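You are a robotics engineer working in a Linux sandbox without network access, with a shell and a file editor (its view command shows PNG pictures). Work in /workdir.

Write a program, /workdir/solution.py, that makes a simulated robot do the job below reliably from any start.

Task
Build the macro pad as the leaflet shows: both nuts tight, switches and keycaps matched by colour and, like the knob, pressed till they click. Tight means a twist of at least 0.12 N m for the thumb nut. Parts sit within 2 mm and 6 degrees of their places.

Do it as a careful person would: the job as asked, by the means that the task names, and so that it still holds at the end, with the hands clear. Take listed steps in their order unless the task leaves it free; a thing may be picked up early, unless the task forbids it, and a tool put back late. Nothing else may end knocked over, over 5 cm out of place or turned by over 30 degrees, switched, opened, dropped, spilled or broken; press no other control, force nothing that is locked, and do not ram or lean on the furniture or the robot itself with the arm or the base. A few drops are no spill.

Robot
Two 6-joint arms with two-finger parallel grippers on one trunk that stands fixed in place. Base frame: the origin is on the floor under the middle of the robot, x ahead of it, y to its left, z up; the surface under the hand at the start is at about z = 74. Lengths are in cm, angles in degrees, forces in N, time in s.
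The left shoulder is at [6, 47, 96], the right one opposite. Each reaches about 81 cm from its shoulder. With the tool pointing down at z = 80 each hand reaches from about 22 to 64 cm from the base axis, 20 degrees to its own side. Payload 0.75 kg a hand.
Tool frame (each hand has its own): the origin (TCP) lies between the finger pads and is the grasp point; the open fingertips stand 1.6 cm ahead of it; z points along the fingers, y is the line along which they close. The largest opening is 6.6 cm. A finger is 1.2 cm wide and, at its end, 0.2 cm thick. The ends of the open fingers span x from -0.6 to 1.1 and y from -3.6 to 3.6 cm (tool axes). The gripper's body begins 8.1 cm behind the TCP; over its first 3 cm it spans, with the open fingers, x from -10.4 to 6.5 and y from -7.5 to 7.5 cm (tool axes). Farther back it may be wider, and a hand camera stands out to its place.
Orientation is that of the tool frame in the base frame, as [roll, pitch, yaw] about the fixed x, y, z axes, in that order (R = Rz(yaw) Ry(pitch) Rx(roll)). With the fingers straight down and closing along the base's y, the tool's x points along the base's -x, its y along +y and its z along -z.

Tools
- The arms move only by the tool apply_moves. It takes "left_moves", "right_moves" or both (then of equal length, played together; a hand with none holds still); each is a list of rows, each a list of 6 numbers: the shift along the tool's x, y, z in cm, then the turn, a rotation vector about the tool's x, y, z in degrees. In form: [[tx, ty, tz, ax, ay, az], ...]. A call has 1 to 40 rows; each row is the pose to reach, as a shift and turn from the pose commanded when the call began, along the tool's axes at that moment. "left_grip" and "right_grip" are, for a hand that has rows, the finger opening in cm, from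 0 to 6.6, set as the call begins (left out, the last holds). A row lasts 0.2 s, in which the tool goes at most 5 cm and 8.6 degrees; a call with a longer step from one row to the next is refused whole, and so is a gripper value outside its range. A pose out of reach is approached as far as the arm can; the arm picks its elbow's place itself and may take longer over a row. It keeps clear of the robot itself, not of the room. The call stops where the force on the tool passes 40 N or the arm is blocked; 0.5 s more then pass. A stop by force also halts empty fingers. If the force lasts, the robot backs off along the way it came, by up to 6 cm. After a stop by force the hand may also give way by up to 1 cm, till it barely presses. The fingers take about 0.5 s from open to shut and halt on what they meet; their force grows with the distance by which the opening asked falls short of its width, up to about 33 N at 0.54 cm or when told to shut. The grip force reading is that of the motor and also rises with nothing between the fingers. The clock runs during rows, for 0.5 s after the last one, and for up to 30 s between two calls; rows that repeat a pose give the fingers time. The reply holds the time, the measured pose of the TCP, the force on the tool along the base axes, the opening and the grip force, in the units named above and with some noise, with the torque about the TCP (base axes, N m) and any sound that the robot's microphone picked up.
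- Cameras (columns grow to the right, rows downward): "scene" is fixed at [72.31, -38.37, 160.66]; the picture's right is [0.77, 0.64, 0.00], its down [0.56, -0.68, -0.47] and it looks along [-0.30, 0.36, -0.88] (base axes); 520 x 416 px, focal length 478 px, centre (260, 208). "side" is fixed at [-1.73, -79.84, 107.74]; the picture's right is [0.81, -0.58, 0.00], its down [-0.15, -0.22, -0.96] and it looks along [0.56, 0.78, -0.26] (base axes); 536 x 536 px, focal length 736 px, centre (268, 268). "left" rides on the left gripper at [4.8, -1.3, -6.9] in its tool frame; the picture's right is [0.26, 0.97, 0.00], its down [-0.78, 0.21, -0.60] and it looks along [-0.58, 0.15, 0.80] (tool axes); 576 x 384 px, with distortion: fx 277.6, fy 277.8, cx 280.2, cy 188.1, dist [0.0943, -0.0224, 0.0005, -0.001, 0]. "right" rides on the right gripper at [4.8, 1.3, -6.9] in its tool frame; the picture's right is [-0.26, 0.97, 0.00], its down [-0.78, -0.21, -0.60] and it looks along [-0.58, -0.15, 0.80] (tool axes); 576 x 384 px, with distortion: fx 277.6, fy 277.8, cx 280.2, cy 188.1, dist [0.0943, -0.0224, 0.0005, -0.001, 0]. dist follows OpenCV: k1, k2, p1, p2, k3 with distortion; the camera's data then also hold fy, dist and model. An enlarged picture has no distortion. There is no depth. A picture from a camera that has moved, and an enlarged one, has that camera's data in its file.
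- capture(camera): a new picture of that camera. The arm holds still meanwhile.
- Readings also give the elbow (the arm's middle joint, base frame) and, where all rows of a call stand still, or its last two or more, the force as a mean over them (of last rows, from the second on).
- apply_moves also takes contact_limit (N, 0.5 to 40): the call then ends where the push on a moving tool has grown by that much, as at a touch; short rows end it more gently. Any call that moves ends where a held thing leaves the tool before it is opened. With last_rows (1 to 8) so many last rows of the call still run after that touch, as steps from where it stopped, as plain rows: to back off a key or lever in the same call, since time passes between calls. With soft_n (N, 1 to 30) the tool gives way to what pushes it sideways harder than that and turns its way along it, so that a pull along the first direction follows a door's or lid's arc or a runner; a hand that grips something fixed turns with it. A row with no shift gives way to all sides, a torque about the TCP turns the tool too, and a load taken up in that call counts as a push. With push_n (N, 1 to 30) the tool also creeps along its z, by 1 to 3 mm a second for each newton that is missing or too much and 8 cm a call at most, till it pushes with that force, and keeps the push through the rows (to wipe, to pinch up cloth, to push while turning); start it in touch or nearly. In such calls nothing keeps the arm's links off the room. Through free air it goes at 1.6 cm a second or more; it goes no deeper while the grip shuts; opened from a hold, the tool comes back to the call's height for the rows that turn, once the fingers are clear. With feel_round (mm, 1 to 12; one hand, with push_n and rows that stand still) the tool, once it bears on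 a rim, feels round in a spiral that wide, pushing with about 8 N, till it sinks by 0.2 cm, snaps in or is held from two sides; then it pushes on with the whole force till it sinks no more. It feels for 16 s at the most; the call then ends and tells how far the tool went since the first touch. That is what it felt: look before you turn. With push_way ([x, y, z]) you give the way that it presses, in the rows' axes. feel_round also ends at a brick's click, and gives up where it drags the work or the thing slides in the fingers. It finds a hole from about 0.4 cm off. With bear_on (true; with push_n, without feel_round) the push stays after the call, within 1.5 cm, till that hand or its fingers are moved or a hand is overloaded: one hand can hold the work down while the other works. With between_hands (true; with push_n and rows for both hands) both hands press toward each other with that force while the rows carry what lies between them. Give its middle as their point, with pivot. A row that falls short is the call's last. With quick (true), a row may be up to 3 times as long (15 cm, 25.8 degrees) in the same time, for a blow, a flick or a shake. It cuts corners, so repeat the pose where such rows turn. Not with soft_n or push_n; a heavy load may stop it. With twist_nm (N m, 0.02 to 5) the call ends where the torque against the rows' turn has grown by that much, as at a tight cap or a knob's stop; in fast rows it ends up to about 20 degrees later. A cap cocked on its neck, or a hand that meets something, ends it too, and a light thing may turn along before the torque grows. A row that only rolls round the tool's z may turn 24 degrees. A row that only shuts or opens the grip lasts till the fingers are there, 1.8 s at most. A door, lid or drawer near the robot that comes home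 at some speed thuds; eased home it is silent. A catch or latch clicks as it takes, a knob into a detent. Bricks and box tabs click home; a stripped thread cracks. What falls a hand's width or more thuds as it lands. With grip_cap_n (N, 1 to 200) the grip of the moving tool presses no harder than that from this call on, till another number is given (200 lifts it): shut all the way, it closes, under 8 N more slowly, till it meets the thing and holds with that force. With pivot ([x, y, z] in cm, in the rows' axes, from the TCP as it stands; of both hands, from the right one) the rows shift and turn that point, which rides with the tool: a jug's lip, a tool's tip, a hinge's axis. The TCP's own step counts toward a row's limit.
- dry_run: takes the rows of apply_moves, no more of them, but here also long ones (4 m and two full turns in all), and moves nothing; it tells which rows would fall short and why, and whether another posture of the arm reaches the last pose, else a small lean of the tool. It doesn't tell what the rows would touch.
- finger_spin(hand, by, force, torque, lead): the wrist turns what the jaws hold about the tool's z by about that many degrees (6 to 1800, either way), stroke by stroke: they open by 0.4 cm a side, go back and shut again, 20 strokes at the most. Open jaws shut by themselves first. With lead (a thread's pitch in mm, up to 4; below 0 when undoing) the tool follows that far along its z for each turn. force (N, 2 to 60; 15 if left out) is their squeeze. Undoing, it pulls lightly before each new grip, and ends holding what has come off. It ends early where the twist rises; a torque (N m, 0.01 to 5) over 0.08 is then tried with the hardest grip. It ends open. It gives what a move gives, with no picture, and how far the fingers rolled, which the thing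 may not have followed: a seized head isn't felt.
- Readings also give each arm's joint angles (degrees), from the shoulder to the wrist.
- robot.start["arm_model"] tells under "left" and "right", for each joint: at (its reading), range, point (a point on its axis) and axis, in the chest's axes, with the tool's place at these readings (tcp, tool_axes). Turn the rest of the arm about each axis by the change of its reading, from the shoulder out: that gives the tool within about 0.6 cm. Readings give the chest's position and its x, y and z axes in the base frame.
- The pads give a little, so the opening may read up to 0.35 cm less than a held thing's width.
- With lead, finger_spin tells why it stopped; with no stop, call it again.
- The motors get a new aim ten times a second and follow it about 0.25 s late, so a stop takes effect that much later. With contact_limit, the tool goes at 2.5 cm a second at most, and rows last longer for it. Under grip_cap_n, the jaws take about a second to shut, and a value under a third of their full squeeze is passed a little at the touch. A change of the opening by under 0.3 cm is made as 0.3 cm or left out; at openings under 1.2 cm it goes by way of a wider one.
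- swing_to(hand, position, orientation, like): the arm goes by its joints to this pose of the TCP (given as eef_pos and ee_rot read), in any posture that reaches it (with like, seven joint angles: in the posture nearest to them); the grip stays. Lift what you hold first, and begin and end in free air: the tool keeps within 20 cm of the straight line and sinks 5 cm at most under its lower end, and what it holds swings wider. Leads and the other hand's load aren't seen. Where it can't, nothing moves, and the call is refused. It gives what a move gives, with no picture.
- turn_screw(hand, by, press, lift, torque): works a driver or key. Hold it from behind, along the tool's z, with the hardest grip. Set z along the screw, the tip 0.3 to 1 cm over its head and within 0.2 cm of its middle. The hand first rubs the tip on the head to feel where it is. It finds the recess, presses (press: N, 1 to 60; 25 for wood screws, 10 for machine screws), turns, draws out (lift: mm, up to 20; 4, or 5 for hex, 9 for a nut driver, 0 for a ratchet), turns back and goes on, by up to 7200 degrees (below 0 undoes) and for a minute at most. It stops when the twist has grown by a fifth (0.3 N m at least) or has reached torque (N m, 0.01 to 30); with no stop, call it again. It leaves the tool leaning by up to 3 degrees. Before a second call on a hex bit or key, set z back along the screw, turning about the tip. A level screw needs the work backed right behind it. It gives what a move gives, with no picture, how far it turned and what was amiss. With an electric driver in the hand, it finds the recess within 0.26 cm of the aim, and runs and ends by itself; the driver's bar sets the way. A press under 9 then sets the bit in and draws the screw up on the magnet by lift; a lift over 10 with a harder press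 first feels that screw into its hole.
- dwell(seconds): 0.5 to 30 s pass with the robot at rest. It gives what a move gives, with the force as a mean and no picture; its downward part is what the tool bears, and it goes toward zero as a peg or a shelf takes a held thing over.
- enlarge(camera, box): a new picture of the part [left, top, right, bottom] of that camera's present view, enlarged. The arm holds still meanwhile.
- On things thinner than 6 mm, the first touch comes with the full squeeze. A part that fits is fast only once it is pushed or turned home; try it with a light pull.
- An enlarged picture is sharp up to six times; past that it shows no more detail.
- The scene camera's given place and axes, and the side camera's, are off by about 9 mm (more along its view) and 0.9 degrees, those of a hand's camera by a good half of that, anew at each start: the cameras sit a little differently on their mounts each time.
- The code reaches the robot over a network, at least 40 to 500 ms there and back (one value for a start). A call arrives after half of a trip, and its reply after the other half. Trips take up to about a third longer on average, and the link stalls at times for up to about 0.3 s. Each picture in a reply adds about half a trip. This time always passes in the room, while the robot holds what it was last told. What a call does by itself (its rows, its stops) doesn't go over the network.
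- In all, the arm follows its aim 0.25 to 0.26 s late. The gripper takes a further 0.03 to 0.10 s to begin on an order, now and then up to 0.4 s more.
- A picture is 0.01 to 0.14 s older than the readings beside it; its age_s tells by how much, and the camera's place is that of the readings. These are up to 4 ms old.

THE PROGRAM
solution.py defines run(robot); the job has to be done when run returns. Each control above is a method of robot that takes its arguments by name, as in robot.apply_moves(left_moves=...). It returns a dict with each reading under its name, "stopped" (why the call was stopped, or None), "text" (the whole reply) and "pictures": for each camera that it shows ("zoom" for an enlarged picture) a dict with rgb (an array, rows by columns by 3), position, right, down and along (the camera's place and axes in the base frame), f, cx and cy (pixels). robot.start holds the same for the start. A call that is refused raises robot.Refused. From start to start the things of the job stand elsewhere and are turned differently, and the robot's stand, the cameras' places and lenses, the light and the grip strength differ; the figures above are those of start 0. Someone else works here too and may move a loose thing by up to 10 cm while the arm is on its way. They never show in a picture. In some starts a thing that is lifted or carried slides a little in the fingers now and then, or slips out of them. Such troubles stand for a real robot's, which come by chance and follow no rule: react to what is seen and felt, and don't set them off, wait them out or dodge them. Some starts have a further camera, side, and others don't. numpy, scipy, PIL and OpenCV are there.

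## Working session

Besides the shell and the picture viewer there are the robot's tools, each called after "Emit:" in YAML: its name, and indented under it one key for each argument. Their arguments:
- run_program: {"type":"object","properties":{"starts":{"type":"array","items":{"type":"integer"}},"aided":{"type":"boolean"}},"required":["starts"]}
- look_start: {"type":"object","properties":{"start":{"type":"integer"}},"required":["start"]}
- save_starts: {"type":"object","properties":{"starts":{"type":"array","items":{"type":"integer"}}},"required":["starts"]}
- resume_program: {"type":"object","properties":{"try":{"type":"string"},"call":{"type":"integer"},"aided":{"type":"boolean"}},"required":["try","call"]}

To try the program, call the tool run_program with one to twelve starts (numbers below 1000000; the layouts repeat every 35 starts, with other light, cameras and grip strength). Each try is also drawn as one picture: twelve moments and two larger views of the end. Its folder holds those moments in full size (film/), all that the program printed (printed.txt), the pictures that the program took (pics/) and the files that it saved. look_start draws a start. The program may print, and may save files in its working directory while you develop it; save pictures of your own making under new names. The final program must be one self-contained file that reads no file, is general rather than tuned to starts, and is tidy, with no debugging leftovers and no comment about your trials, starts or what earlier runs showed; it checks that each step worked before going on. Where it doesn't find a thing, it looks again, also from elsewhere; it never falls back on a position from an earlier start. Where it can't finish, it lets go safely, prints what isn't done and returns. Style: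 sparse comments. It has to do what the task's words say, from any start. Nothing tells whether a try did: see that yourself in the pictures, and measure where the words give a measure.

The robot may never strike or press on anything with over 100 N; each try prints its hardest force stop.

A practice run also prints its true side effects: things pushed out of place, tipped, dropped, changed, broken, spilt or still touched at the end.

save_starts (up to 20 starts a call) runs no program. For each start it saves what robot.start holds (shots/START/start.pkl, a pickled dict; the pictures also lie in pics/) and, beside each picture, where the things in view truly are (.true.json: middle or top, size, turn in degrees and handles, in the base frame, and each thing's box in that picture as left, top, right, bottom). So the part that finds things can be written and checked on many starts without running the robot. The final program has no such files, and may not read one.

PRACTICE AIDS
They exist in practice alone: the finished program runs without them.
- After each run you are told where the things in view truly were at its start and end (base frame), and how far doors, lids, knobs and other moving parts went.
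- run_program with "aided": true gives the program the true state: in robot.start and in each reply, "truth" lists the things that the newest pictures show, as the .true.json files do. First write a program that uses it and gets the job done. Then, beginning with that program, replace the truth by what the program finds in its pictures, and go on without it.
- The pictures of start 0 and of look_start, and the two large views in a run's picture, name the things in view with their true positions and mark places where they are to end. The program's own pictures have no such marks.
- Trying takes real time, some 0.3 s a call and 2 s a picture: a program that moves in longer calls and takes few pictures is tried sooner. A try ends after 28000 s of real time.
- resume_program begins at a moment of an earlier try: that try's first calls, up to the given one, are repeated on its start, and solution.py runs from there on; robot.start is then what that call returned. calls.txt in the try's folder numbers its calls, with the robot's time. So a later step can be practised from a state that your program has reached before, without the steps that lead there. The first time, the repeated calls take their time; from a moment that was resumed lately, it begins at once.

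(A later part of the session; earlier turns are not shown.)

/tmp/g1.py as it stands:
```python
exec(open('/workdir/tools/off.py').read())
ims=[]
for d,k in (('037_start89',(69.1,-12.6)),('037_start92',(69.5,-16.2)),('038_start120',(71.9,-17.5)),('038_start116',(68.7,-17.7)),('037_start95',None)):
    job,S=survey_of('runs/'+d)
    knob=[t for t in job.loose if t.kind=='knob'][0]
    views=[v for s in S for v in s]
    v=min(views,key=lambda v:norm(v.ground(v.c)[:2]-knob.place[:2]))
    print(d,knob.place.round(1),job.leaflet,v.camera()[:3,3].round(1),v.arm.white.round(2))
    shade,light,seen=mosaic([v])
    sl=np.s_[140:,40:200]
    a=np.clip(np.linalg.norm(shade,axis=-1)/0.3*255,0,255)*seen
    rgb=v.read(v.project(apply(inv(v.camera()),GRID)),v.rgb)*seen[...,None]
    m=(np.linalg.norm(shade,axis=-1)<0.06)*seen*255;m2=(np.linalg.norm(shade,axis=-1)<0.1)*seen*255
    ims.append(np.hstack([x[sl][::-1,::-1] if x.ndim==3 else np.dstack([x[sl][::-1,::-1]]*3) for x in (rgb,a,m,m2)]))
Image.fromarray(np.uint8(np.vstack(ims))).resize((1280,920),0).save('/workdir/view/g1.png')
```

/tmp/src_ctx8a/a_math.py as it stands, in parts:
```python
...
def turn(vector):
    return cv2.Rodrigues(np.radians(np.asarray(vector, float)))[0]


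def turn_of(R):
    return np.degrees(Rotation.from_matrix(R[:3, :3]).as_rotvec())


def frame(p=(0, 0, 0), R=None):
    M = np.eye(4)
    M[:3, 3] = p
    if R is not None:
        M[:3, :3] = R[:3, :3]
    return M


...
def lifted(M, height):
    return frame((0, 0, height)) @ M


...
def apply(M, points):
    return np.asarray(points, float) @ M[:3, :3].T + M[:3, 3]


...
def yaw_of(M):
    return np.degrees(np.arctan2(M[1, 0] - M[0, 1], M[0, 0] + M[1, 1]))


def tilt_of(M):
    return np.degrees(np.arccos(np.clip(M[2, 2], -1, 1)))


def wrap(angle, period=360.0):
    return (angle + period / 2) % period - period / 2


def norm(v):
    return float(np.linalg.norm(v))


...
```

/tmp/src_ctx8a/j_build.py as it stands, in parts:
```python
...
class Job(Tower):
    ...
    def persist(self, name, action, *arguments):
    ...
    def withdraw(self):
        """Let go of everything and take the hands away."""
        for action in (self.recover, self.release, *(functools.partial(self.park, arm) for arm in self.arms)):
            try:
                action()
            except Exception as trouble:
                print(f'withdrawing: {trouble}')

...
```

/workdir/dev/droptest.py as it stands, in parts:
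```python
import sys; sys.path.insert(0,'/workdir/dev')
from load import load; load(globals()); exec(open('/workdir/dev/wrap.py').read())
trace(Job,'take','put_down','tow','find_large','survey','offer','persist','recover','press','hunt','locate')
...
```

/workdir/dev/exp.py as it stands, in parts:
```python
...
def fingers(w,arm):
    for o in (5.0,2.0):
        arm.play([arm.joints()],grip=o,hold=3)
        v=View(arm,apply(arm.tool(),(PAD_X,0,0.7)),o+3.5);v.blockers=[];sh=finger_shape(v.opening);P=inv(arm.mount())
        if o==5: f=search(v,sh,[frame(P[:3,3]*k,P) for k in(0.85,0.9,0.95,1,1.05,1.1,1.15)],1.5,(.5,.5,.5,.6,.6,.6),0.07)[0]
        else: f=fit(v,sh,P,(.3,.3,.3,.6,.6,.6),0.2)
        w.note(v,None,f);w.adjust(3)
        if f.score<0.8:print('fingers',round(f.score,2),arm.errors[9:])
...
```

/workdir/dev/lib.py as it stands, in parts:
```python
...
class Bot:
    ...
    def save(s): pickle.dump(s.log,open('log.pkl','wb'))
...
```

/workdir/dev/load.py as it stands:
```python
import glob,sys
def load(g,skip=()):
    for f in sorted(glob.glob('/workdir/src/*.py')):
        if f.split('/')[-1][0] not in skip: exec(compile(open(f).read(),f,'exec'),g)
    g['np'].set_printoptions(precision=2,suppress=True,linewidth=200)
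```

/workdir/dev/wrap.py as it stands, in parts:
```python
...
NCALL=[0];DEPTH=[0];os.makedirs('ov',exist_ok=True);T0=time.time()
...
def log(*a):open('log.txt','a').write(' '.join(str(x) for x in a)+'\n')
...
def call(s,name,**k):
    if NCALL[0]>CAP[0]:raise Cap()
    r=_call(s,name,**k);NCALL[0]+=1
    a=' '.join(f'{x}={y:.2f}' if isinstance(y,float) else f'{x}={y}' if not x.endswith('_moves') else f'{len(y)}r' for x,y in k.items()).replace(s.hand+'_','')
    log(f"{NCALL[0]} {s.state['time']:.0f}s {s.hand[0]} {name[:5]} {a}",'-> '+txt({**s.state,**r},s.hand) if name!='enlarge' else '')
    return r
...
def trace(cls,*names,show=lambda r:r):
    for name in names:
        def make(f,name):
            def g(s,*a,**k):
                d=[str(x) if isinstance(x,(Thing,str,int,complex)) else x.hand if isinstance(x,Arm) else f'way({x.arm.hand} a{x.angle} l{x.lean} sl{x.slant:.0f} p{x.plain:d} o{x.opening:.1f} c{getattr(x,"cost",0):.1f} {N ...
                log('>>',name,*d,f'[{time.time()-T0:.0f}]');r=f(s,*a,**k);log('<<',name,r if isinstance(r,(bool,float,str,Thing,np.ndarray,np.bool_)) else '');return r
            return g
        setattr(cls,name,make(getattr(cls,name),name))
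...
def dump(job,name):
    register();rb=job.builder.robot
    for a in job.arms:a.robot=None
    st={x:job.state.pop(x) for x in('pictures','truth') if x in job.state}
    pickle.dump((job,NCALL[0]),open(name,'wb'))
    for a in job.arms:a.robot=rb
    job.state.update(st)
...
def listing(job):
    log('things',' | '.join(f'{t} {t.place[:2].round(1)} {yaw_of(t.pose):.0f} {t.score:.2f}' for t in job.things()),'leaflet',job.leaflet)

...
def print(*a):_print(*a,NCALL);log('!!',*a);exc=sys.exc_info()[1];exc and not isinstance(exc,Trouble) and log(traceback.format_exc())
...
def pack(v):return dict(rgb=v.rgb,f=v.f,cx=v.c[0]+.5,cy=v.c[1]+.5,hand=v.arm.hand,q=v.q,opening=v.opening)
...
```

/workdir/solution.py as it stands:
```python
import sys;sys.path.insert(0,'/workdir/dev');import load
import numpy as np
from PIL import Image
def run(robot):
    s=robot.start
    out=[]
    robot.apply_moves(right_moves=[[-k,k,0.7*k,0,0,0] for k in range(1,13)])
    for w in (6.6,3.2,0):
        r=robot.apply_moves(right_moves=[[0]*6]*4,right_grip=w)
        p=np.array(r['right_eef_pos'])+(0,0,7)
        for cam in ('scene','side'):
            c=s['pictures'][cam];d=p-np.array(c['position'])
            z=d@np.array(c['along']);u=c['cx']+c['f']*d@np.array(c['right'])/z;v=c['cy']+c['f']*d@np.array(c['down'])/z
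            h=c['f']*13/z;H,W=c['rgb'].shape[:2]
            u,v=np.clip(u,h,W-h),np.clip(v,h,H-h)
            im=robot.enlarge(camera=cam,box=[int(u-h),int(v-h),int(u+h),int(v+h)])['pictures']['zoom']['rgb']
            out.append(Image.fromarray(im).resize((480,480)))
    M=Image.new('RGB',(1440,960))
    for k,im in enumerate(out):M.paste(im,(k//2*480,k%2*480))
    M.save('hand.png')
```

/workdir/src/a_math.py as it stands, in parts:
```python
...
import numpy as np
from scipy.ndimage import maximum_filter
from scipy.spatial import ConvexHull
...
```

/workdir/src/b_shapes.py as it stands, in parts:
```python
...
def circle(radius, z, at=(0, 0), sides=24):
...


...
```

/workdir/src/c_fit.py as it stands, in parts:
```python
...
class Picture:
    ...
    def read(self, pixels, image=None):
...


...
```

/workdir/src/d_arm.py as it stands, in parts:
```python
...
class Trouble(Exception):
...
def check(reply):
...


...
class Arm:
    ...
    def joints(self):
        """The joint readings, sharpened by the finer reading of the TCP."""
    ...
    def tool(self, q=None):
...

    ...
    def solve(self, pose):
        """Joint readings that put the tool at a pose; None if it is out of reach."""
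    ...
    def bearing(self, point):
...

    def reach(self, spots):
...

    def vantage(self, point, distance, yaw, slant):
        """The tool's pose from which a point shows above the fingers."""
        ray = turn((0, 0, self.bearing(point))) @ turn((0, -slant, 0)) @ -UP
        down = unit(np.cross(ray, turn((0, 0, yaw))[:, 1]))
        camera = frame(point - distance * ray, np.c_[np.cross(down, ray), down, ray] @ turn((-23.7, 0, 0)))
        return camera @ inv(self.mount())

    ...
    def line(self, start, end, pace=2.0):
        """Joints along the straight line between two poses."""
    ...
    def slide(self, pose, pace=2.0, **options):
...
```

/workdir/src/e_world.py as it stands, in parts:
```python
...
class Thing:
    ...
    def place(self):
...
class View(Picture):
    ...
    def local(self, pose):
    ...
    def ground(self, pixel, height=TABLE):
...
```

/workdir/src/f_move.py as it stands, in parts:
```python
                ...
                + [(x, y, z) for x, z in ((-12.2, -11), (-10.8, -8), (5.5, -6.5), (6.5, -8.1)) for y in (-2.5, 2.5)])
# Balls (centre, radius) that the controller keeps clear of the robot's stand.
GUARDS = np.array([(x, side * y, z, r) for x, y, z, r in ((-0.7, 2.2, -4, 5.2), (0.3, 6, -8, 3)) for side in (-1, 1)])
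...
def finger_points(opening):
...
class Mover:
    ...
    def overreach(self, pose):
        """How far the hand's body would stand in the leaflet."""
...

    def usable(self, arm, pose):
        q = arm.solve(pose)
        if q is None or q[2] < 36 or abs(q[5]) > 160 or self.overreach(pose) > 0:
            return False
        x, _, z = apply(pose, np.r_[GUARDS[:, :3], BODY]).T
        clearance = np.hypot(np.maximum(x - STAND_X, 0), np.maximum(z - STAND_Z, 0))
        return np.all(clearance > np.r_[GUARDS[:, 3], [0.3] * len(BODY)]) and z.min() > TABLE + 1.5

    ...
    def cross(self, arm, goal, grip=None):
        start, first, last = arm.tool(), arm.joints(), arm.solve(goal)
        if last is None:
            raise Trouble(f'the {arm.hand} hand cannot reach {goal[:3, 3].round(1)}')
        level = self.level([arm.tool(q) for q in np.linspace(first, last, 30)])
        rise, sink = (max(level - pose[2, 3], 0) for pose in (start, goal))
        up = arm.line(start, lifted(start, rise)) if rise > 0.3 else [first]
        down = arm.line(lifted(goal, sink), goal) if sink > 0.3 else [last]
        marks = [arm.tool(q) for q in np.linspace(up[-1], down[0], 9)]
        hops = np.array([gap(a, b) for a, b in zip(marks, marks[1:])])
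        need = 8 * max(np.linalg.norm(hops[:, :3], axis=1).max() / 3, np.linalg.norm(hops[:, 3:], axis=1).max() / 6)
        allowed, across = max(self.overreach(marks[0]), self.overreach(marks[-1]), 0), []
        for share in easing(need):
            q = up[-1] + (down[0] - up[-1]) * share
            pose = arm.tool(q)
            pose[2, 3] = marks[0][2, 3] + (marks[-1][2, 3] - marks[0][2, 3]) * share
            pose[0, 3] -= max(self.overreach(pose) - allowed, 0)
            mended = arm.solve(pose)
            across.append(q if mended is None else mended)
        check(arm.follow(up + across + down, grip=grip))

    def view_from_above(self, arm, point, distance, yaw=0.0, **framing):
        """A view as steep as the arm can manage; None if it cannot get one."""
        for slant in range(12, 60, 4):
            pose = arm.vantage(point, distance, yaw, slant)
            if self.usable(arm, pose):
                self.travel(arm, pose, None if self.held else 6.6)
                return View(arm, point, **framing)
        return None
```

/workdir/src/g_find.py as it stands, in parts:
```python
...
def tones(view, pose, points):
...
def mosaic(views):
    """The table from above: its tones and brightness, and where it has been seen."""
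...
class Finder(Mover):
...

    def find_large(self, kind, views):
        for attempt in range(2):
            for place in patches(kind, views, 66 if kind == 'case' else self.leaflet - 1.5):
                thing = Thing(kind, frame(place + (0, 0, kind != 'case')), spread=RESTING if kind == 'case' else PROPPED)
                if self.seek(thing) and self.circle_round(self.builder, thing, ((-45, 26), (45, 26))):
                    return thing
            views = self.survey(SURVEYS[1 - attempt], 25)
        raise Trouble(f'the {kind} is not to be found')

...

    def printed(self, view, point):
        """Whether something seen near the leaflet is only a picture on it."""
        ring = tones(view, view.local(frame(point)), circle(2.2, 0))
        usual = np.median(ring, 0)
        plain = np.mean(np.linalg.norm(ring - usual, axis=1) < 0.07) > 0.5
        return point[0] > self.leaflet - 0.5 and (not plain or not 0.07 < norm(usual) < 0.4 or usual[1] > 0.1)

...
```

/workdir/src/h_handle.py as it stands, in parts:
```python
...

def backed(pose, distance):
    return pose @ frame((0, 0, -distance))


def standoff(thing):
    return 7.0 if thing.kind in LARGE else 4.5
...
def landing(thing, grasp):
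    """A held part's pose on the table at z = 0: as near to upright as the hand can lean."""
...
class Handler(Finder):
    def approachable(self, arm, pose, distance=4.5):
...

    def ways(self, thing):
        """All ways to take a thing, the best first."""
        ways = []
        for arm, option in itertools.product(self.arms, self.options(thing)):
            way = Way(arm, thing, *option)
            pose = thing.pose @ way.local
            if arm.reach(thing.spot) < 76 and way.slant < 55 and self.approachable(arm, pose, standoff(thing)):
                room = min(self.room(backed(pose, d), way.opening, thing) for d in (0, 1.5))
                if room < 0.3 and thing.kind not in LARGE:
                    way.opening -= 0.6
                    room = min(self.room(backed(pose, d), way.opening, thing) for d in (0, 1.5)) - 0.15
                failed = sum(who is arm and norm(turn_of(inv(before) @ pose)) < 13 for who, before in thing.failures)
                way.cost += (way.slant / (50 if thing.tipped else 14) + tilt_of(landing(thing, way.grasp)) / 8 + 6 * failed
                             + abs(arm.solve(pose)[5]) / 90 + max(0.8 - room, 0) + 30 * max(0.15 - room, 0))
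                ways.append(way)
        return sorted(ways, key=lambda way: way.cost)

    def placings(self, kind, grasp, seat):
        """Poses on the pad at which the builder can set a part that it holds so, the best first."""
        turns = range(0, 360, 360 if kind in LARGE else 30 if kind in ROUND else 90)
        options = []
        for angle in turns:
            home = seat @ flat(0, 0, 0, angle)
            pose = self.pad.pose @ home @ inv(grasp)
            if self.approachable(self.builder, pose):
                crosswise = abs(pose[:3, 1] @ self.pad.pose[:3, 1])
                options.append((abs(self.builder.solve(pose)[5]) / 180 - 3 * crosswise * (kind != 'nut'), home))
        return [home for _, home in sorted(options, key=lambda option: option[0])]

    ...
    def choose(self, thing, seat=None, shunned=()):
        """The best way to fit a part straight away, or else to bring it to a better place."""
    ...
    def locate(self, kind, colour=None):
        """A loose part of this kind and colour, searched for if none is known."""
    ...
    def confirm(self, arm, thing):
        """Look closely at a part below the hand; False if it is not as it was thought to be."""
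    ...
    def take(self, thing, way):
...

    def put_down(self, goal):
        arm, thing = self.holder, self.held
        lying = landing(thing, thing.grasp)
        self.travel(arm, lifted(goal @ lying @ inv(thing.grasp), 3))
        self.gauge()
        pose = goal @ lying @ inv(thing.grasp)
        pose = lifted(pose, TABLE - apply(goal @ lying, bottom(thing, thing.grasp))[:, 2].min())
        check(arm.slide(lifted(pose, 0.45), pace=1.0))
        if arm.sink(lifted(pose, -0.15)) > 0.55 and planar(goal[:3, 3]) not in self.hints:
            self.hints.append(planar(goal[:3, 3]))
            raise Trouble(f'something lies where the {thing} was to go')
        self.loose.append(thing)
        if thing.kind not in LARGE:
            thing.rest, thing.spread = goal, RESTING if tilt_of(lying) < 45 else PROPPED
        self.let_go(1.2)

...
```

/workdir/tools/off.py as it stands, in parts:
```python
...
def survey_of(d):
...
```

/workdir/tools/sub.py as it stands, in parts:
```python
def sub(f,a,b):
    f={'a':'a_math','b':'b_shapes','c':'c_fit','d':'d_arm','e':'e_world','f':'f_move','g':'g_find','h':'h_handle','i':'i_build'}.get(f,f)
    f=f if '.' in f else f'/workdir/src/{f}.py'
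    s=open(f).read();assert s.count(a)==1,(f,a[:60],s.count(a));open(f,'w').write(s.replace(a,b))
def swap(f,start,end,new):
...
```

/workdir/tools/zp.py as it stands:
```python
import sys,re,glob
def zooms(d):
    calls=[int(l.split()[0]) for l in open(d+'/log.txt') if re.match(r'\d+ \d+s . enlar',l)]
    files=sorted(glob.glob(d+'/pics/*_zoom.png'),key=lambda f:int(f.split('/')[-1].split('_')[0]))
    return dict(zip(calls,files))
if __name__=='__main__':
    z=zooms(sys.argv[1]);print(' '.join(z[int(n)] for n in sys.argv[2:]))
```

View /workdir/view/g1.png

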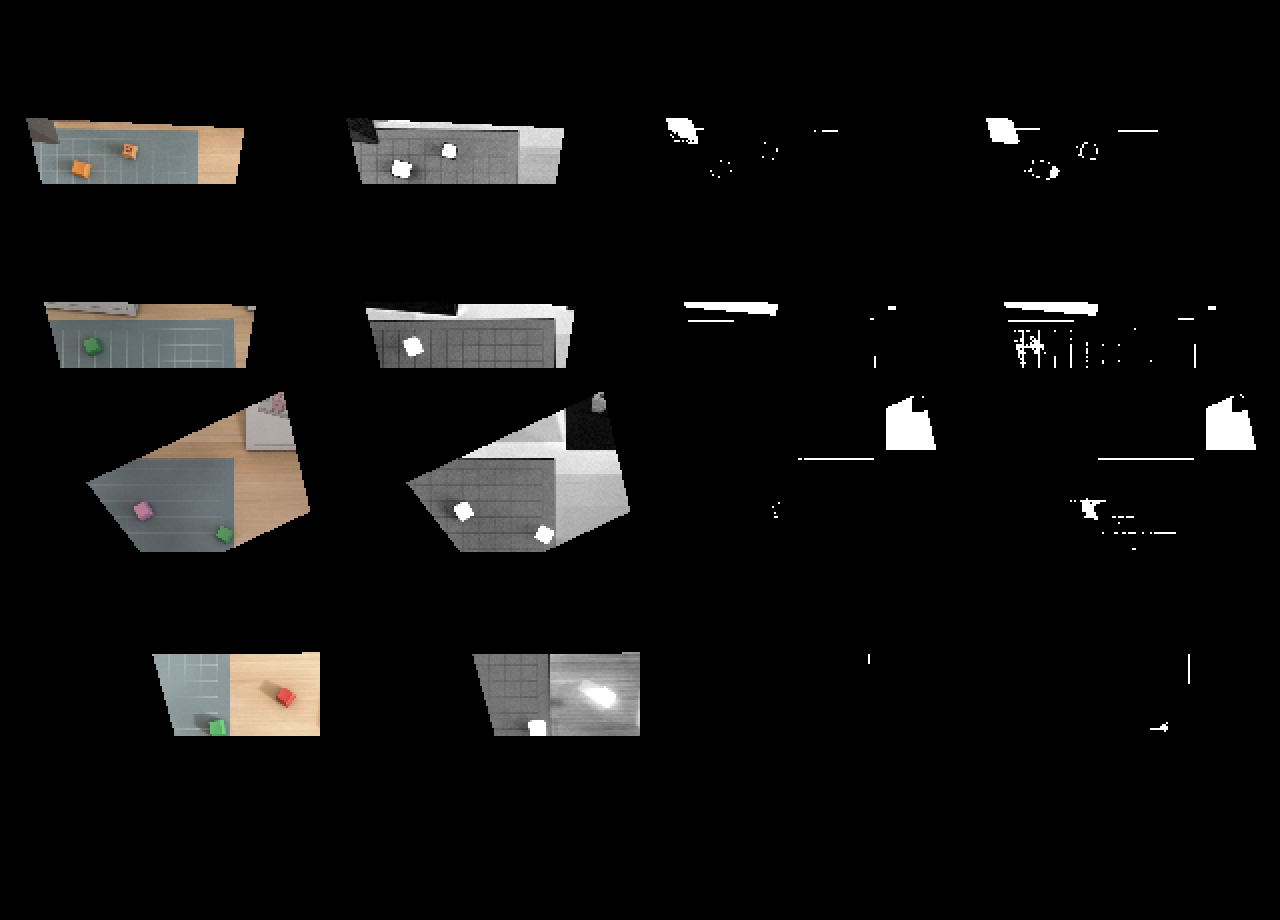

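```bash
cd /workdir && sed -i 's/v.ground(v.c)\[:2\]/v.ground(v.size\/2)[:2]/' /tmp/g1.py && python /tmp/g1.py
```

```text
037_start89 [ 69.1 -12.6  74. ] 58.75 [ 48.3 -21.8 107.4] [ 0.06 -0.03]
037_start92 [ 69.5 -16.2  74. ] 58.5 [ 48.1 -20.9 106.6] [ 0.01 -0.03]
038_start120 [ 71.9 -17.5  74. ] 63.75 [ 52.1 -26.9 107.6] [ 0.04 -0.03]
038_start116 [ 68.7 -17.7  74. ] 62.75 [ 48.4 -20.6 106.7] [ 0.04 -0.04]
037_start95 [ 63.9 -14.6  74. ] 58.5 [ 50.2 -20.4 107.3] [-0.01 -0.  ]
```

View /workdir/view/g1.png

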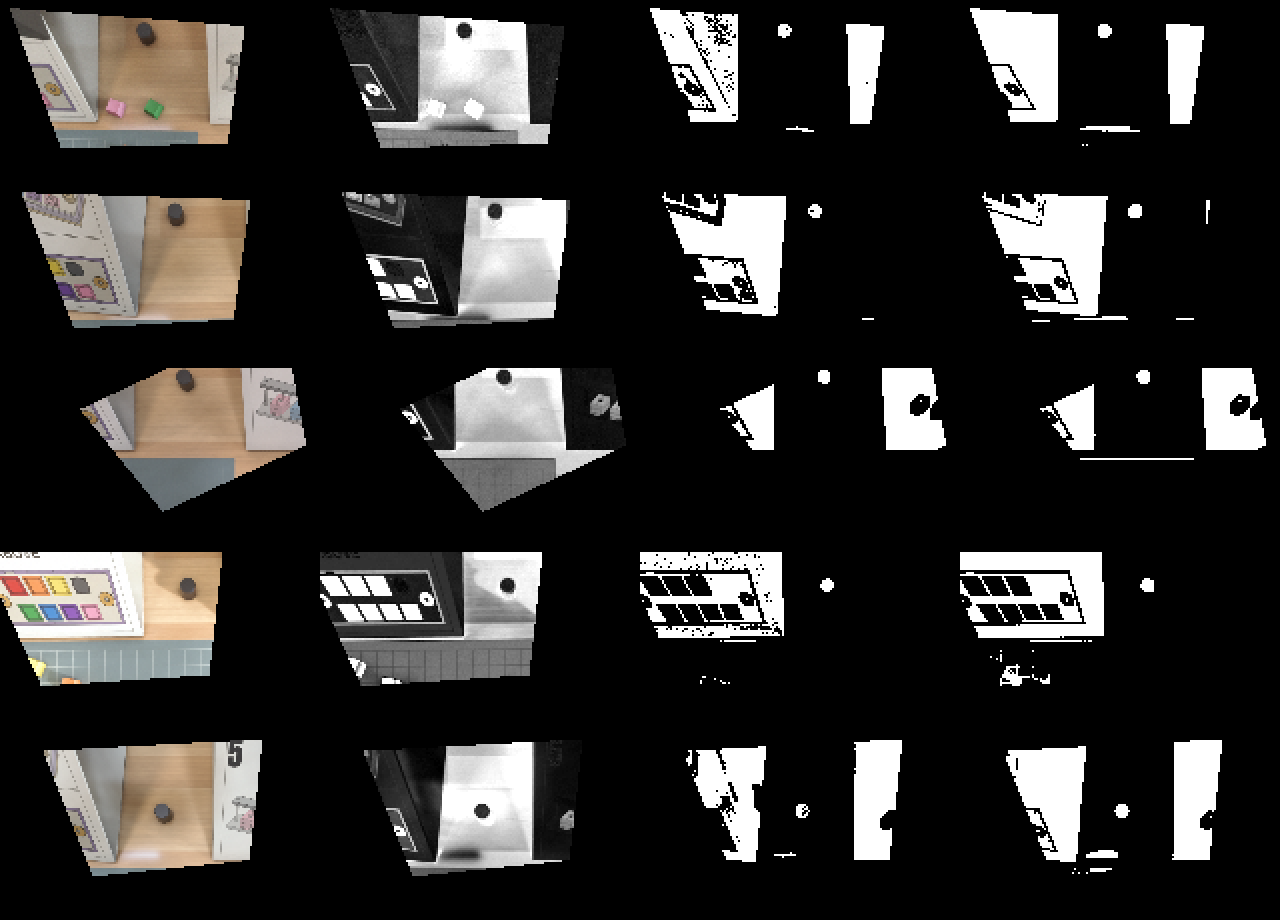

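```bash
cd /workdir && cp -r src /tmp/src_ctx9_0 && cat > /tmp/e1.py <<'EOF'
from sub import sub,swap
sub('a','from scipy.ndimage import maximum_filter','from scipy.ndimage import distance_transform_edt, map_coordinates, maximum_filter, minimum_filter')
sub('d','''    def vantage(self, point, distance, yaw, slant):
        """The tool's pose from which a point shows above the fingers."""
        ray = turn((0, 0, self.bearing(point))) @ turn((0, -slant, 0)) @ -UP''','''    def vantage(self, point, distance, yaw, slant, head_on=False):
        """The tool's pose from which a point shows above the fingers."""
        ray = turn((0, 0, 0 if head_on else self.bearing(point))) @ turn((0, -slant, 0)) @ -UP''')
sub('f','''# Balls (centre''','''RAIL = np.array(list(itertools.product((-2.8, 0, 2.8), np.linspace(-7.5, 7.5, 31), (-8.1, -9.6, -11.1))))
# Balls (centre''')
sub('f','''    def usable(self''','''    def outside(self, pose):
        return frame((-max(self.overreach(pose), 0), 0, 0)) @ pose

    def backed(self, pose, distance):
        """Drawn back along the fingers, or straight out of the gap between the leaflet's boards."""
        return frame(-distance * pose[:3, 2] * (1, self.overreach(pose) <= 0, 1)) @ pose

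    def usable(self''')
sub('f','''        start, first, last = arm.tool(), arm.joints(), arm.solve(goal)
''','''        if self.overreach(arm.tool()) > 0.5:
            check(arm.slide(self.outside(arm.tool())))
        inward = arm.line(self.outside(goal), goal, 1.0) if self.overreach(goal) > 0.3 else []
        start, goal = arm.tool(), self.outside(goal)
        first, last = arm.joints(), arm.solve(goal)
''')
sub('f','''        allowed, across = max(self.overreach(marks[0]), self.overreach(marks[-1]), 0), []
''','''        across = []
''')
sub('f','''            pose[0, 3] -= max(self.overreach(pose) - allowed, 0)
            mended = arm.solve(pose)
''','''            mended = arm.solve(self.outside(pose))
''')
sub('f','up + across + down, grip','up + across + down + inward, grip')
sub('f','distance, yaw=0.0, **framing):','distance, yaw=0.0, head_on=False, **framing):')
sub('f','arm.vantage(point, distance, yaw, slant)','arm.vantage(point, distance, yaw, slant, head_on)')
sub('g','''    def printed(self''','''    def gap_clearance(self, view, point):
        """A function for the distance of points from the leaflet's boards, which lean over their paper bases."""
        wood = np.median(tones(view, view.local(frame(point)), circle(2.2, 0)), 0)
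        paper = np.uint8((mosaic([view])[0] @ wood < 0.5 * wood @ wood) & (GRID[..., 0] > self.leaflet - 2))
        paper = np.maximum.accumulate(cv2.morphologyEx(paper, cv2.MORPH_OPEN, np.ones((11, 11))))
        beside = 0.25 * (distance_transform_edt(1 - paper) - 0.5)
        foot = minimum_filter(GRID[0, 0, 0] + 0.25 * ((1 - paper).sum(0) - 0.5), 13)

        def clearance(points):
            x, y, z = points.T
            aside = map_coordinates(beside, 4 * (points - GRID[0, 0])[:, :2].T, order=1, mode='nearest')
            return np.maximum(aside, 0.92 * (np.interp(y, GRID[0, :, 1], foot) + LEAFLET_SLOPE * (z - TABLE) - x)).min()
        return clearance

    def printed(self''')
sub('h','''def backed(pose, distance):
    return pose @ frame((0, 0, -distance))


''','')
swap('h','    def ways(self, thing):','    def placings(','''    def open_ways(self, thing):
        ways = (Way(arm, thing, *option) for arm in self.arms if arm.reach(thing.spot) < 76 for option in self.options(thing))
        return [way for way in ways if way.slant < 55 and self.approachable(way.arm, thing.pose @ way.local, standoff(thing))]

    def gap_ways(self, thing):
        """Ways between the leaflet's boards, if need be with the open jaws set off to one side of the part."""
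        arm, ways = min(self.arms, key=lambda arm: arm.reach(thing.spot)), []
        view = self.view_from_above(arm, thing.place - (4, 0, 0), 30, head_on=True, width=36)
        if view is None:
            return ways
        self.confirm(arm, thing)
        clearance, options = self.gap_clearance(view, thing.place), self.options(thing)
        if not thing.tipped:
            angles = np.arange(-36, 37, 4) - yaw_of(thing.pose)
            skews = wrap(angles, 90) * (thing.kind not in ROUND)
            options = [(a - skew, lean, skew, 0, 0.2) for a, skew in zip(angles, skews) if abs(skew) < 25 for lean in (42, 47, 52, 55)]
        for option, aside in itertools.product(options, (0, -0.9, 0.9, -1.8, 1.8)):
            way = Way(arm, thing, *option)
            way.local, way.opening = way.local @ frame((0, aside, 0)), min(way.opening + 2 * abs(aside), 6.6)
            pose = thing.pose @ way.local
            q, body = arm.solve(pose), apply(pose, np.r_[RAIL, BODY[6:]])
            if q is not None and q[2] > 30 and body[:, 2].min() > TABLE + 1:
                room = clearance(np.r_[body, apply(pose, finger_points(way.opening))])
                way.cost += 6 * max(1.3 - room, 0) + abs(aside) / 2
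                ways += [way] * (room > 0)
        return ways

    def ways(self, thing):
        """All ways to take a thing, the best first."""
        ways = self.open_ways(thing)
        if not ways and thing.kind not in LARGE and thing.place[0] > self.leaflet - 2:
            ways = self.gap_ways(thing)
        for way in ways:
            arm, pose = way.arm, thing.pose @ way.local
            room = min(self.room(self.backed(pose, d), way.opening, thing) for d in (0, 1.5))
            if room < 0.3 and thing.kind not in LARGE:
                way.opening -= 0.6
                room = min(self.room(self.backed(pose, d), way.opening, thing) for d in (0, 1.5)) - 0.15
            failed = sum(who is arm and norm(turn_of(inv(before) @ pose)) < 13 for who, before in thing.failures)
            way.cost += (way.slant / (50 if thing.tipped else 14) + tilt_of(landing(thing, way.grasp)) / 8 + 6 * failed
                         + abs(arm.solve(pose)[5]) / 90 + max(0.8 - room, 0) + 30 * max(0.15 - room, 0))
        return sorted(ways, key=lambda way: way.cost)

''')
import re
for f in ('h_handle','i_tow','j_build'):
    p=f'/workdir/src/{f}.py';s=open(p).read()
    s=re.sub(r'(?<![\w.])backed\(','self.backed(',s);open(p,'w').write(s)
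sub('h','square_on = self.backed(square_on, -min(drop / max(-over_ground[2, 2], 0.3), 0.5 if thing.tipped else 9))','square_on = square_on @ frame(UP * min(drop / max(-over_ground[2, 2], 0.3), 0.5 if thing.tipped else 9))')
EOF
PYTHONPATH=tools python /tmp/e1.py && grep -n "backed" src/*.py | cut -c1-150; grep -n "backed" dev/*.py tools/*.py | cut -c1-120 | head; cat dev/wrap.py
```

```text
src/f_move.py:39:    def backed(self, pose, distance):
src/h_handle.py:58:        return all(self.usable(arm, p) for p in (pose, self.backed(pose, distance), lifted(pose, 4)))
src/h_handle.py:107:            room = min(self.room(self.backed(pose, d), way.opening, thing) for d in (0, 1.5))
src/h_handle.py:110:                room = min(self.room(self.backed(pose, d), way.opening, thing) for d in (0, 1.5)) - 0.15
src/h_handle.py:240:        check(arm.follow(arm.line(arm.tool(), self.backed(over, 1.5)) + arm.line(self.backed(over, 1.5), over, 0.5)))
src/h_handle.py:254:        self.travel(arm, self.backed(thing.pose @ way.local, standoff(thing)), way.opening)
src/h_handle.py:268:            arm.slide(self.backed(pose, 3))
src/h_handle.py:297:        check(arm.slide(self.backed(arm.tool(), 3.5), pace=1.0))
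src/i_tow.py:85:        self.travel(arm, self.backed(self.pad.pose @ local, 6), opening)
src/i_tow.py:98:        check(arm.slide(self.backed(arm.tool(), 4)))
# dev wrapper: logging, overlays, snapshots. exec after load(globals())
import pickle,os,re,time,types,traceback
NAMES={'macro pad case':'case','circuit board':'board','switch plate':'plate','thumb nut':'nut','pad switch':'switch','pad keycap':'cap'}
NCALL=[0];DEPTH=[0];os.makedirs('ov',exist_ok=True);T0=time.time()
CAP=[1900]
class Cap(BaseException):pass
def log(*a):open('log.txt','a').write(' '.join(str(x) for x in a)+'\n')
def draw(pic,items,name=None,s=1):
    im=cv2.resize(pic.rgb[...,::-1],None,fx=s,fy=s,interpolation=cv2.INTER_CUBIC)
    for shape,pose in items:
        P,_,_=outline(pic,shape,pose,7,[i for i in items if i[0] is not shape])
        for u in (pic.project(apply(pose,P))+0.5)*s-0.5: cv2.circle(im,tuple(int(x*16) for x in u),12,(0,0,255),-1,cv2.LINE_AA,4)
    if name:cv2.imwrite(name,im)
    return im
def txt(r,h='left'):
    keep=[l for l in r['text'].split('\n') if not l.startswith(('left_','right_','chest','time')) and 'joints allow' not in l]
    return f"{r[h+'_eef_pos']} F{r[h+'_wrist_force']} Tz{r[h+'_ft_torque'][2]} w{r[h+'_width']} g{r[h+'_gripper_force']} "+' / '.join(k[:90] for k in keep)
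_call=Arm.call
def call(s,name,**k):
    if NCALL[0]>CAP[0]:raise Cap()
    r=_call(s,name,**k);NCALL[0]+=1
    a=' '.join(f'{x}={y:.2f}' if isinstance(y,float) else f'{x}={y}' if not x.endswith('_moves') else f'{len(y)}r' for x,y in k.items()).replace(s.hand+'_','')
    log(f"{NCALL[0]} {s.state['time']:.0f}s {s.hand[0]} {name[:5]} {a}",'-> '+txt({**s.state,**r},s.hand) if name!='enlarge' else '')
    return r
Arm.call=call
def kind_of(shape):return next((k for k,v in SHAPES.items() if v is shape),'pad')
def hook(name):
    f=globals()[name]
    def g(pic,*a,**k):
        DEPTH[0]+=1
        try:r=f(pic,*a,**k)
        finally:DEPTH[0]-=1
        if DEPTH[0]==0:
            if name=='identify':sh,best,P=SHAPES[r[0]],r[1],pic.local(frame(a[0]))
            else:sh,best,P=a[0],(r[0] if name=='search' else r),(a[1][0] if name=='search' else a[1])
            log('     ',name,kind_of(sh),round(best.score,2),best.count,gap(P,best.pose),tint_of(pic,r[0],best.pose) if name=='identify' and r[0] not in ROUND else '')
            pic.items={**getattr(pic,'items',{}),id(sh):(sh,best.pose)}
            if not hasattr(pic,'n'):pic.n=NCALL[0]
            draw(pic,list(pic.items.values()),f'ov/{pic.n}.jpg')
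        return r
    globals()[name]=g
for n in('fit','search','identify'):hook(n)
def quiet(f):
    def g(*a,**k):
        DEPTH[0]+=1
        try:return f(*a,**k)
        finally:DEPTH[0]-=1
    return g
_efe=quiet(end_for_end)
def end_for_end(*a):
    r=_efe(*a);log('      ENDS',round(r,3));return r
Finder.scan=quiet(Finder.scan)
_stray=quiet(Finder.stray)
def stray(s,view,kind,colour,middle,radius,grain=0.06):
    r=_stray(s,view,kind,colour,middle,radius,grain);P=s.rested(view,kind,r)
    if r.score>0.4 or grain<0.07:log('      stray',colour,kind,round(r.score,2),apply(P,MIDDLE),'tilt',round(tilt_of(P)),'wide'*(grain>0.07))
    if grain<0.07 and (tilt_of(P)>8 or r.score<0.5):draw(view,[(SHAPES[kind],r.pose)],f'ov/{NCALL[0]}s.jpg')
    return r
Finder.stray=stray
def trace(cls,*names,show=lambda r:r):
    for name in names:
        def make(f,name):
            def g(s,*a,**k):
                d=[str(x) if isinstance(x,(Thing,str,int,complex)) else x.hand if isinstance(x,Arm) else f'way({x.arm.hand} a{x.angle} l{x.lean} sl{x.slant:.0f} p{x.plain:d} o{x.opening:.1f} c{getattr(x,"cost",0):.1f} {None if x.goal is None else x.goal[:2,3]})' if isinstance(x,Way) else '' for x in a]
                log('>>',name,*d,f'[{time.time()-T0:.0f}]');r=f(s,*a,**k);log('<<',name,r if isinstance(r,(bool,float,str,Thing,np.ndarray,np.bool_)) else '');return r
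            return g
        setattr(cls,name,make(getattr(cls,name),name))
def register():
    m=sys.modules.setdefault('snap',types.ModuleType('snap'))
    for c in list(globals().values()):
        if isinstance(c,type) and c.__name__ in('Arm','World','Thing','Shape','View','Picture','Fit','Job','Way'):c.__module__='snap';setattr(m,c.__name__,c)
def dump(job,name):
    register();rb=job.builder.robot
    for a in job.arms:a.robot=None
    st={x:job.state.pop(x) for x in('pictures','truth') if x in job.state}
    pickle.dump((job,NCALL[0]),open(name,'wb'))
    for a in job.arms:a.robot=rb
    job.state.update(st)
def restore(name,robot):
    register();job,NCALL[0]=pickle.load(open(name,'rb'))
    for a in job.arms:a.robot=robot
    job.state.update(robot.start)
    for t in job.things()+[s[2] for s in job.world.sightings if s[2] is not None]:
        t.spread=PROPPED if t.spread[2]>1 else RESTING if np.array_equal(t.spread,RESTING) else t.spread
        if t is not job.pad:t.shape=SHAPES[t.kind]
        t.__dict__.setdefault('failures',[])
    job.__dict__.setdefault('filled',[]);job.__dict__.setdefault('searches',0)
    return job
def listing(job):
    log('things',' | '.join(f'{t} {t.place[:2].round(1)} {yaw_of(t.pose):.0f} {t.score:.2f}' for t in job.things()),'leaflet',job.leaflet)

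_judge=quiet(Job.judge)
def judge(s,view,base,kind,seat,heights):
    r=_judge(s,view,base,kind,seat,heights);log('   INSPECT',kind,round(r[0],2),r[1],'clicked'*s.builder.clicked)
    draw(view,[(s.pad.shape,base),(SHAPES[kind],base@seat@step(r[1]))],f'ov/{NCALL[0]}.jpg');return r
Job.judge=judge
_offer=Job.offer;SEAT=[None]
def offer(s,seat):SEAT[0]=seat;return _offer(s,seat)
Job.offer=offer
_sp=Job.sight_pad
def sight_pad(s,view,*a,**k):
    r=_sp(s,view,*a,**k)
    if r and s.held is not None and s.held.kind not in LARGE and SEAT[0] is not None:
        b=view.blockers;view.blockers=b+[(s.held.shape,inv(view.arm.mount())@s.held.grasp)]
        e=_judge(s,view,r.pose,s.held.kind,SEAT[0],(0,.2,.4));view.blockers=b;log('      EMPTY',s.held.kind,round(e[0],2),e[1])
    return r
Job.sight_pad=sight_pad
_sink=Arm.sink
def sink(s,pose,point=(PAD_X,0,TIP_Z),**k):
    r=_sink(s,pose,point,**k);log('      sink',round(r,2),*s.miss(pose,point));return r
Arm.sink=sink
_print=print
def print(*a):_print(*a,NCALL);log('!!',*a);exc=sys.exc_info()[1];exc and not isinstance(exc,Trouble) and log(traceback.format_exc())
def drive(job,first=0,last=99):
    try:
        for k,a in list(enumerate(job.steps()))[first:last]:
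            if k:dump(job,f'{NCALL[0]}_s{k}.pkl')
            if not job.persist(*a):print('FAILED',a[0]);break
            if not k:listing(job)
        job.withdraw()
    except Cap:print('CAP')
    print('end cpu',round(time.process_time()),'real',round(time.time()-T0))

def pack(v):return dict(rgb=v.rgb,f=v.f,cx=v.c[0]+.5,cy=v.c[1]+.5,hand=v.arm.hand,q=v.q,opening=v.opening)
def unpack(job,d):
    v=View.__new__(View);Picture.__init__(v,d);v.arm=job.arms[d['hand']=='right'];v.q=d['q'];v.opening=d['opening']
    v.blockers=[(finger_shape(v.opening,0.06),inv(v.arm.mount()))];return v
```

```bash
cd /workdir && cat > /tmp/g2.py <<'EOF'
exec(open('/workdir/tools/off.py').read())
for d in ('037_start89','037_start92','038_start120','038_start116','037_start95'):
    job,S=survey_of('runs/'+d)
    knob=[t for t in job.loose if t.kind=='knob'][0]
    job.loose=[knob]
    views=[v for s in S for v in s]
    v=min(views,key=lambda v:norm(v.ground(v.size/2)[:2]-knob.place[:2]))
    arm=job.helper
    pose=next((s for s in range(12,60,4) if job.usable(arm,arm.vantage(knob.place-(4,0,0),30,0,s,True))),None)
    job.view_from_above=lambda *a,**k:v;job.confirm=lambda *a:True
    t=time.time();ways=job.ways(knob);cl=job.gap_clearance(v,knob.place)
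    print(d,knob.place.round(1),job.leaflet,'slant',pose,len(ways),round(time.time()-t,1))
    for w in ways[:3]:
        P=knob.pose@w.local
        print('   ',w.arm.hand,round(wrap(w.angle+yaw_of(knob.pose))),w.lean,apply(inv(P),knob.place)[1].round(1),round(w.opening,1),round(w.cost,1),round(cl(apply(P,np.r_[RAIL,BODY[6:],finger_points(w.opening)])),2),w.arm.solve(P).round(),round(job.overreach(job.backed(P,4.5)),1))
    if ways:
        w=job.choose(knob,frame((*ENCODER,2.47)));print('   goal',w.goal[:2,3])
EOF
python /tmp/g2.py
```

```text
Traceback (most recent call last):
  File "/tmp/g2.py", line 11, in <module>
    t=time.time();ways=job.ways(knob);cl=job.gap_clearance(v,knob.place)
                       ~~~~~~~~^^^^^^
  File "/workdir/src/h_handle.py", line 104, in ways
    ways = self.gap_ways(thing)
  File "/workdir/src/h_handle.py", line 97, in gap_ways
    ways += [way] * (room > 0)
            ~~~~~~^~~~~~~~~~~~
TypeError: can't multiply sequence by non-int of type 'numpy.bool'
```

```bash
cd /workdir && PYTHONPATH=tools python -c "
from sub import sub
sub('h','ways += [way] * (room > 0)','ways += [way] if room > 0 else []')
" && python /tmp/g2.py
```

```text
037_start89 [ 69.1 -12.6  74. ] 58.75 slant 32 0 0.1
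037_start92 [ 69.5 -16.2  74. ] 58.5 slant 32 0 0.1
038_start120 [ 71.9 -17.5  74. ] 63.75 slant 32 18 0.1
    right 0 55 0.9 5.0 6.7 1.71 [ 31.  67.  53. -72.  26.  87.] -3.8
    right 4 55 0.0 3.2 6.8 1.22 [ 31.  67.  53. -72.  22.  85.] -3.6
    right 4 55 0.9 5.0 7.6 1.16 [ 30.  66.  55. -75.  21.  87.] -3.6Traceback (most recent call last):
  File "/tmp/g2.py", line 17, in <module>
    w=job.choose(knob,frame((*ENCODER,2.47)));print('   goal',w.goal[:2,3])
  File "/workdir/src/h_handle.py", line 168, in choose
    raise Trouble(f'no way to take the {thing}')
Trouble: no way to take the knob
```

```bash
cd /workdir && python - <<'EOF'
import pickle
s=pickle.load(open('shots/0/start.pkl','rb'))
print([j['range'] for j in s['arm_model']['right']['joints']] if 'joints' in s['arm_model']['right'] else s['arm_model']['right'])
EOF
cat > /tmp/g3.py <<'EOF'
exec(open('/workdir/tools/off.py').read())
LOWEST,HIGHEST=LOWEST-50,HIGHEST+50
for d in ('037_start89','037_start92','038_start120'):
    job,S=survey_of('runs/'+d)
    knob=[t for t in job.loose if t.kind=='knob'][0]
    views=[v for s in S for v in s]
    v=min(views,key=lambda v:norm(v.ground(v.size/2)[:2]-knob.place[:2]))
    arm=job.helper;cl=job.gap_clearance(v,knob.place)
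    print(d,arm.errors[:9].round(1),[round(cl(np.array([[x,y,74]])),1) for x in(60,68) for y in np.arange(-30,-4,2)])
    for lean in (42,47,52,55,58):
        R=[]
        for h,aside in itertools.product(range(-36,45,2),(0,-.9,.9,-1.8,1.8)):
            w=Way(arm,knob,h-yaw_of(knob.pose),lean,0,0,0.2);P=knob.pose@w.local@frame((0,aside,0))
            b=apply(P,np.r_[RAIL,BODY[6:]]);q=arm.solve(P)
            R.append((round(cl(np.r_[b,apply(P,finger_points(min(6.6,3.2+2*abs(aside))))]),2),h,aside,round(b[:,2].min()-74,1),None if q is None else q.round()))
        print(lean,*sorted(R,key=lambda r:-r[0])[:2])
EOF
python /tmp/g3.py
```

```text
{'at': [31.37, 1.02, 0.0, 101.34, -0.07, 78.81, 31.02], 'range': [[-175.0, 175.0], [-104.0, 70.0], [0.0, 0.0], [2.0, 178.0], [-175.0, 175.0], [-105.0, 126.0], [-175.0, 175.0]], 'point': [[6.0, -47.0, -4.8], [6.0, -47.0, 0.0], [6.0, -47.0, 0.0], [11.54, -43.62, 29.89], [28.22, -33.45, 25.61], [36.56, -28.37, 23.47], [36.39, -28.49, 13.0]], 'axis': [[0.0, 0.0, 1.0], [-0.5205, 0.8538, 0.0], [0.0, 0.0, 0.0], [-0.5205, 0.8538, 0.0], [0.8341, 0.5085, -0.214], [-0.5208, 0.8537, -0.0012], [-0.0167, -0.0117, -0.9998]], 'slides': [False, False, False, False, False, False, False], 'tcp': [36.23, -28.6, 3.5], 'tool_axes': [[-0.9999, -0.0054, 0.016], [-0.0055, 0.9999, -0.0116], [-0.0159, -0.0117, -0.9998]]}
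037_start89 [-1.2  0.1 -0.6  1.8  2.4 -0.5 -0.  -0.2 -0.2] [np.float64(-0.1), np.float64(-0.1), np.float64(-0.1), np.float64(-0.1), np.float64(-0.1), np.float64(0.4), np.float64(10.2), np.float64(10.2), np.float64(10.5), np.float64(10.5), np.float64(10.7), np.float64(4.0), np.float64(-0.1), np.float64(-0.1), np.float64(-0.1), np.float64(-0.1), np.float64(-0.1), np.float64(-0.1), np.float64(-0.1), np.float64(2.9), np.float64(3.2), np.float64(3.4), np.float64(3.6), np.float64(3.4), np.float64(1.4), np.float64(-0.1)]
42 (np.float64(-0.12), -36, 0, np.float64(3.3), None) (np.float64(-0.12), -36, -0.9, np.float64(3.3), None)
47 (np.float64(-0.12), -36, 0, np.float64(2.5), None) (np.float64(-0.12), -36, -0.9, np.float64(2.5), None)
52 (np.float64(-0.04), 6, 0.9, np.float64(1.7), array([ 37.,  68.,  48., -59.,  26.,  74.])) (np.float64(-0.05), 8, 0.9, np.float64(1.7), array([ 37.,  67.,  50., -59.,  23.,  73.]))
55 (np.float64(0.14), 6, 0.9, np.float64(1.2), array([ 38.,  68.,  51., -70.,  24.,  85.])) (np.float64(0.06), 4, 0.9, np.float64(1.2), array([ 38.,  69.,  49., -68.,  27.,  85.]))
58 (np.float64(0.34), 4, 0.9, np.float64(0.7), array([ 38.,  69.,  52., -78.,  26.,  95.])) (np.float64(0.2), 6, 0.9, np.float64(0.7), array([ 38.,  68.,  54., -81.,  24.,  96.]))
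037_start92 [ 0.9  0.2  0.2 -2.2  1.   0.9 -0.1 -0.   0. ] [np.float64(-0.1), np.float64(-0.1), np.float64(-0.1), np.float64(-0.1), np.float64(10.9), np.float64(11.2), np.float64(11.2), np.float64(11.2), np.float64(10.9), np.float64(0.4), np.float64(-0.1), np.float64(-0.1), np.float64(-0.1), np.float64(-0.1), np.float64(-0.1), np.float64(-0.1), np.float64(-0.1), np.float64(3.6), np.float64(3.8), np.float64(4.1), np.float64(3.8), np.float64(3.6), np.float64(-0.1), np.float64(-0.1), np.float64(-0.1), np.float64(-0.1)]
42 (np.float64(-0.12), -36, 0, np.float64(3.3), None) (np.float64(-0.12), -36, -0.9, np.float64(3.3), None)
47 (np.float64(-0.12), -36, 0, np.float64(2.5), None) (np.float64(-0.12), -36, -0.9, np.float64(2.5), None)
52 (np.float64(-0.12), -36, 0, np.float64(1.7), None) (np.float64(-0.12), -36, -0.9, np.float64(1.7), None)
55 (np.float64(-0.12), -36, 0, np.float64(1.2), None) (np.float64(-0.12), -36, -0.9, np.float64(1.2), None)
58 (np.float64(-0.12), -36, 0, np.float64(0.7), None) (np.float64(-0.12), -36, -0.9, np.float64(0.7), None)
038_start120 [-0.7 -0.1  0.   2.   0.1  0.3 -0.1  0.   0.1] [np.float64(2.1), np.float64(3.5), np.float64(3.6), np.float64(3.8), np.float64(12.8), np.float64(12.8), np.float64(12.8), np.float64(12.8), np.float64(12.8), np.float64(3.8), np.float64(3.3), np.float64(1.9), np.float64(1.9), np.float64(-0.1), np.float64(-0.1), np.float64(-0.1), np.float64(0.6), np.float64(5.4), np.float64(5.4), np.float64(6.6), np.float64(5.4), np.float64(5.4), np.float64(0.9), np.float64(-0.1), np.float64(-0.1), np.float64(-0.1)]
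42 (np.float64(0.17), -8, -1.8, np.float64(3.3), array([ 31.,  74.,  31., -37.,  45.,  56.])) (np.float64(0.17), 0, 0, np.float64(3.3), array([ 30.,  74.,  31., -32.,  41.,  47.]))
47 (np.float64(0.81), 0, 0, np.float64(2.5), array([ 31.,  70.,  41., -44.,  33.,  59.])) (np.float64(0.81), 0, -0.9, np.float64(2.5), array([ 30.,  69.,  44., -45.,  32.,  60.]))
52 (np.float64(1.39), 0, 0, np.float64(1.7), array([ 32.,  69.,  47., -60.,  29.,  74.])) (np.float64(1.39), 0, -0.9, np.float64(1.7), array([ 31.,  68.,  50., -61.,  27.,  76.]))
55 (np.float64(1.71), 0, 0, np.float64(1.2), array([ 32.,  68.,  50., -70.,  27.,  84.])) (np.float64(1.71), 0, -0.9, np.float64(1.2), array([ 31.,  67.,  53., -72.,  26.,  87.]))
58 (np.float64(2.02), 0, 0, np.float64(0.7), array([ 33.,  68.,  53., -81.,  27.,  95.])) (np.float64(2.02), 0, -0.9, np.float64(0.7), array([ 32.,  67.,  55., -83.,  26.,  98.]))
```

```bash
cd /workdir && cat > /tmp/e2.py <<'EOF'
from sub import sub,swap
sub('d','[120, 67.5, 165','[120, 69.4, 165')
sub('f','if q is None or q[2] < 36 or','if q is None or q[1] > 67.5 or q[2] < 36 or')
sub('h','''            options = [(a - skew, lean, skew, 0, 0.2) for a, skew in zip(angles, skews) if abs(skew) < 25 for lean in (42, 47, 52, 55)]''',
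'''            options = [(a - skew, lean, skew) for a, skew in zip(angles, skews) if abs(skew) < 25 for lean in (42, 47, 52, 55, 58)]''')
sub('h','np.arange(-36, 37, 4)','np.arange(-36, 37, 2)')
sub('h','''            way.local, way.opening = way.local @ frame((0, aside, 0)), min(way.opening + 2 * abs(aside), 6.6)
            pose = thing.pose @ way.local
''','''            pose = lifted(thing.pose @ way.local @ frame((0, aside, 0)), 0.35)
            way.local, way.opening = inv(thing.pose) @ pose, min(way.opening + 2 * abs(aside), 6.6)
''')
sub('h','> TABLE + 1:','> TABLE + 0.7:')
EOF
PYTHONPATH=tools python /tmp/e2.py && cat > dev/gaptest.py <<'EOF'
import sys; sys.path.insert(0,'/workdir/dev')
from load import load; load(globals()); exec(open('/workdir/dev/wrap.py').read())
trace(Job,'take','put_down','find_large','survey','persist','recover','gap_ways')
_gc=Job.gap_clearance
def gc(s,view,point):
    s.cl=_gc(s,view,point);pickle.dump((pack(view),),open(f'gap{NCALL[0]}.pkl','wb'));cl=s.__dict__.pop('cl');dump(s,f'{NCALL[0]}_s1.pkl');CL[0]=cl;return cl
Job.gap_clearance=gc;CL=[None]
_ci=Job.close_in
def ci(s,arm,pose,*a):
    try:_ci(s,arm,pose,*a)
    finally:
        if CL[0]:
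            log('CLEAR',[round(CL[0](apply(P,np.r_[RAIL,BODY[6:]])),2) for P in (pose,arm.tool())],arm.joints().round(1),arm.solve(pose))
        from PIL import Image
        c=s.builder.robot.start['pictures']['scene'];d=arm.tool()[:3,3]+(-4,0,4)-np.array(c['position'])
        z=d@np.array(c['along']);u=c['cx']+c['f']*d@np.array(c['right'])/z;v=c['cy']+c['f']*d@np.array(c['down'])/z
        h=c['f']*16/z;H,W=c['rgb'].shape[:2];u,v=np.clip(u,h,W-h),np.clip(v,h,H-h)
        r=arm.call('enlarge',camera='scene',box=[int(u-h),int(v-h),int(u+h),int(v+h)]);Image.fromarray(r['pictures']['zoom']['rgb']).save(f'scene{NCALL[0]}.png')
Job.close_in=ci
def run(robot):
    job=Job(robot);job.persist('find',job.find_all);listing(job)
    for t in sorted([t for t in job.loose if t.place[0]>job.leaflet-1],key=lambda t:t.place[0]):
        def move(again):
            for _ in range(4):
                th=job.locate(t.kind,t.colour);way=job.choose(th)
                if job.take(th,way):job.put_down(way.goal);return
            raise Trouble('not got')
        print(t,job.persist(str(t),move))
    job.withdraw()
EOF
cp dev/gaptest.py solution.py
```

```text
(no output)
```

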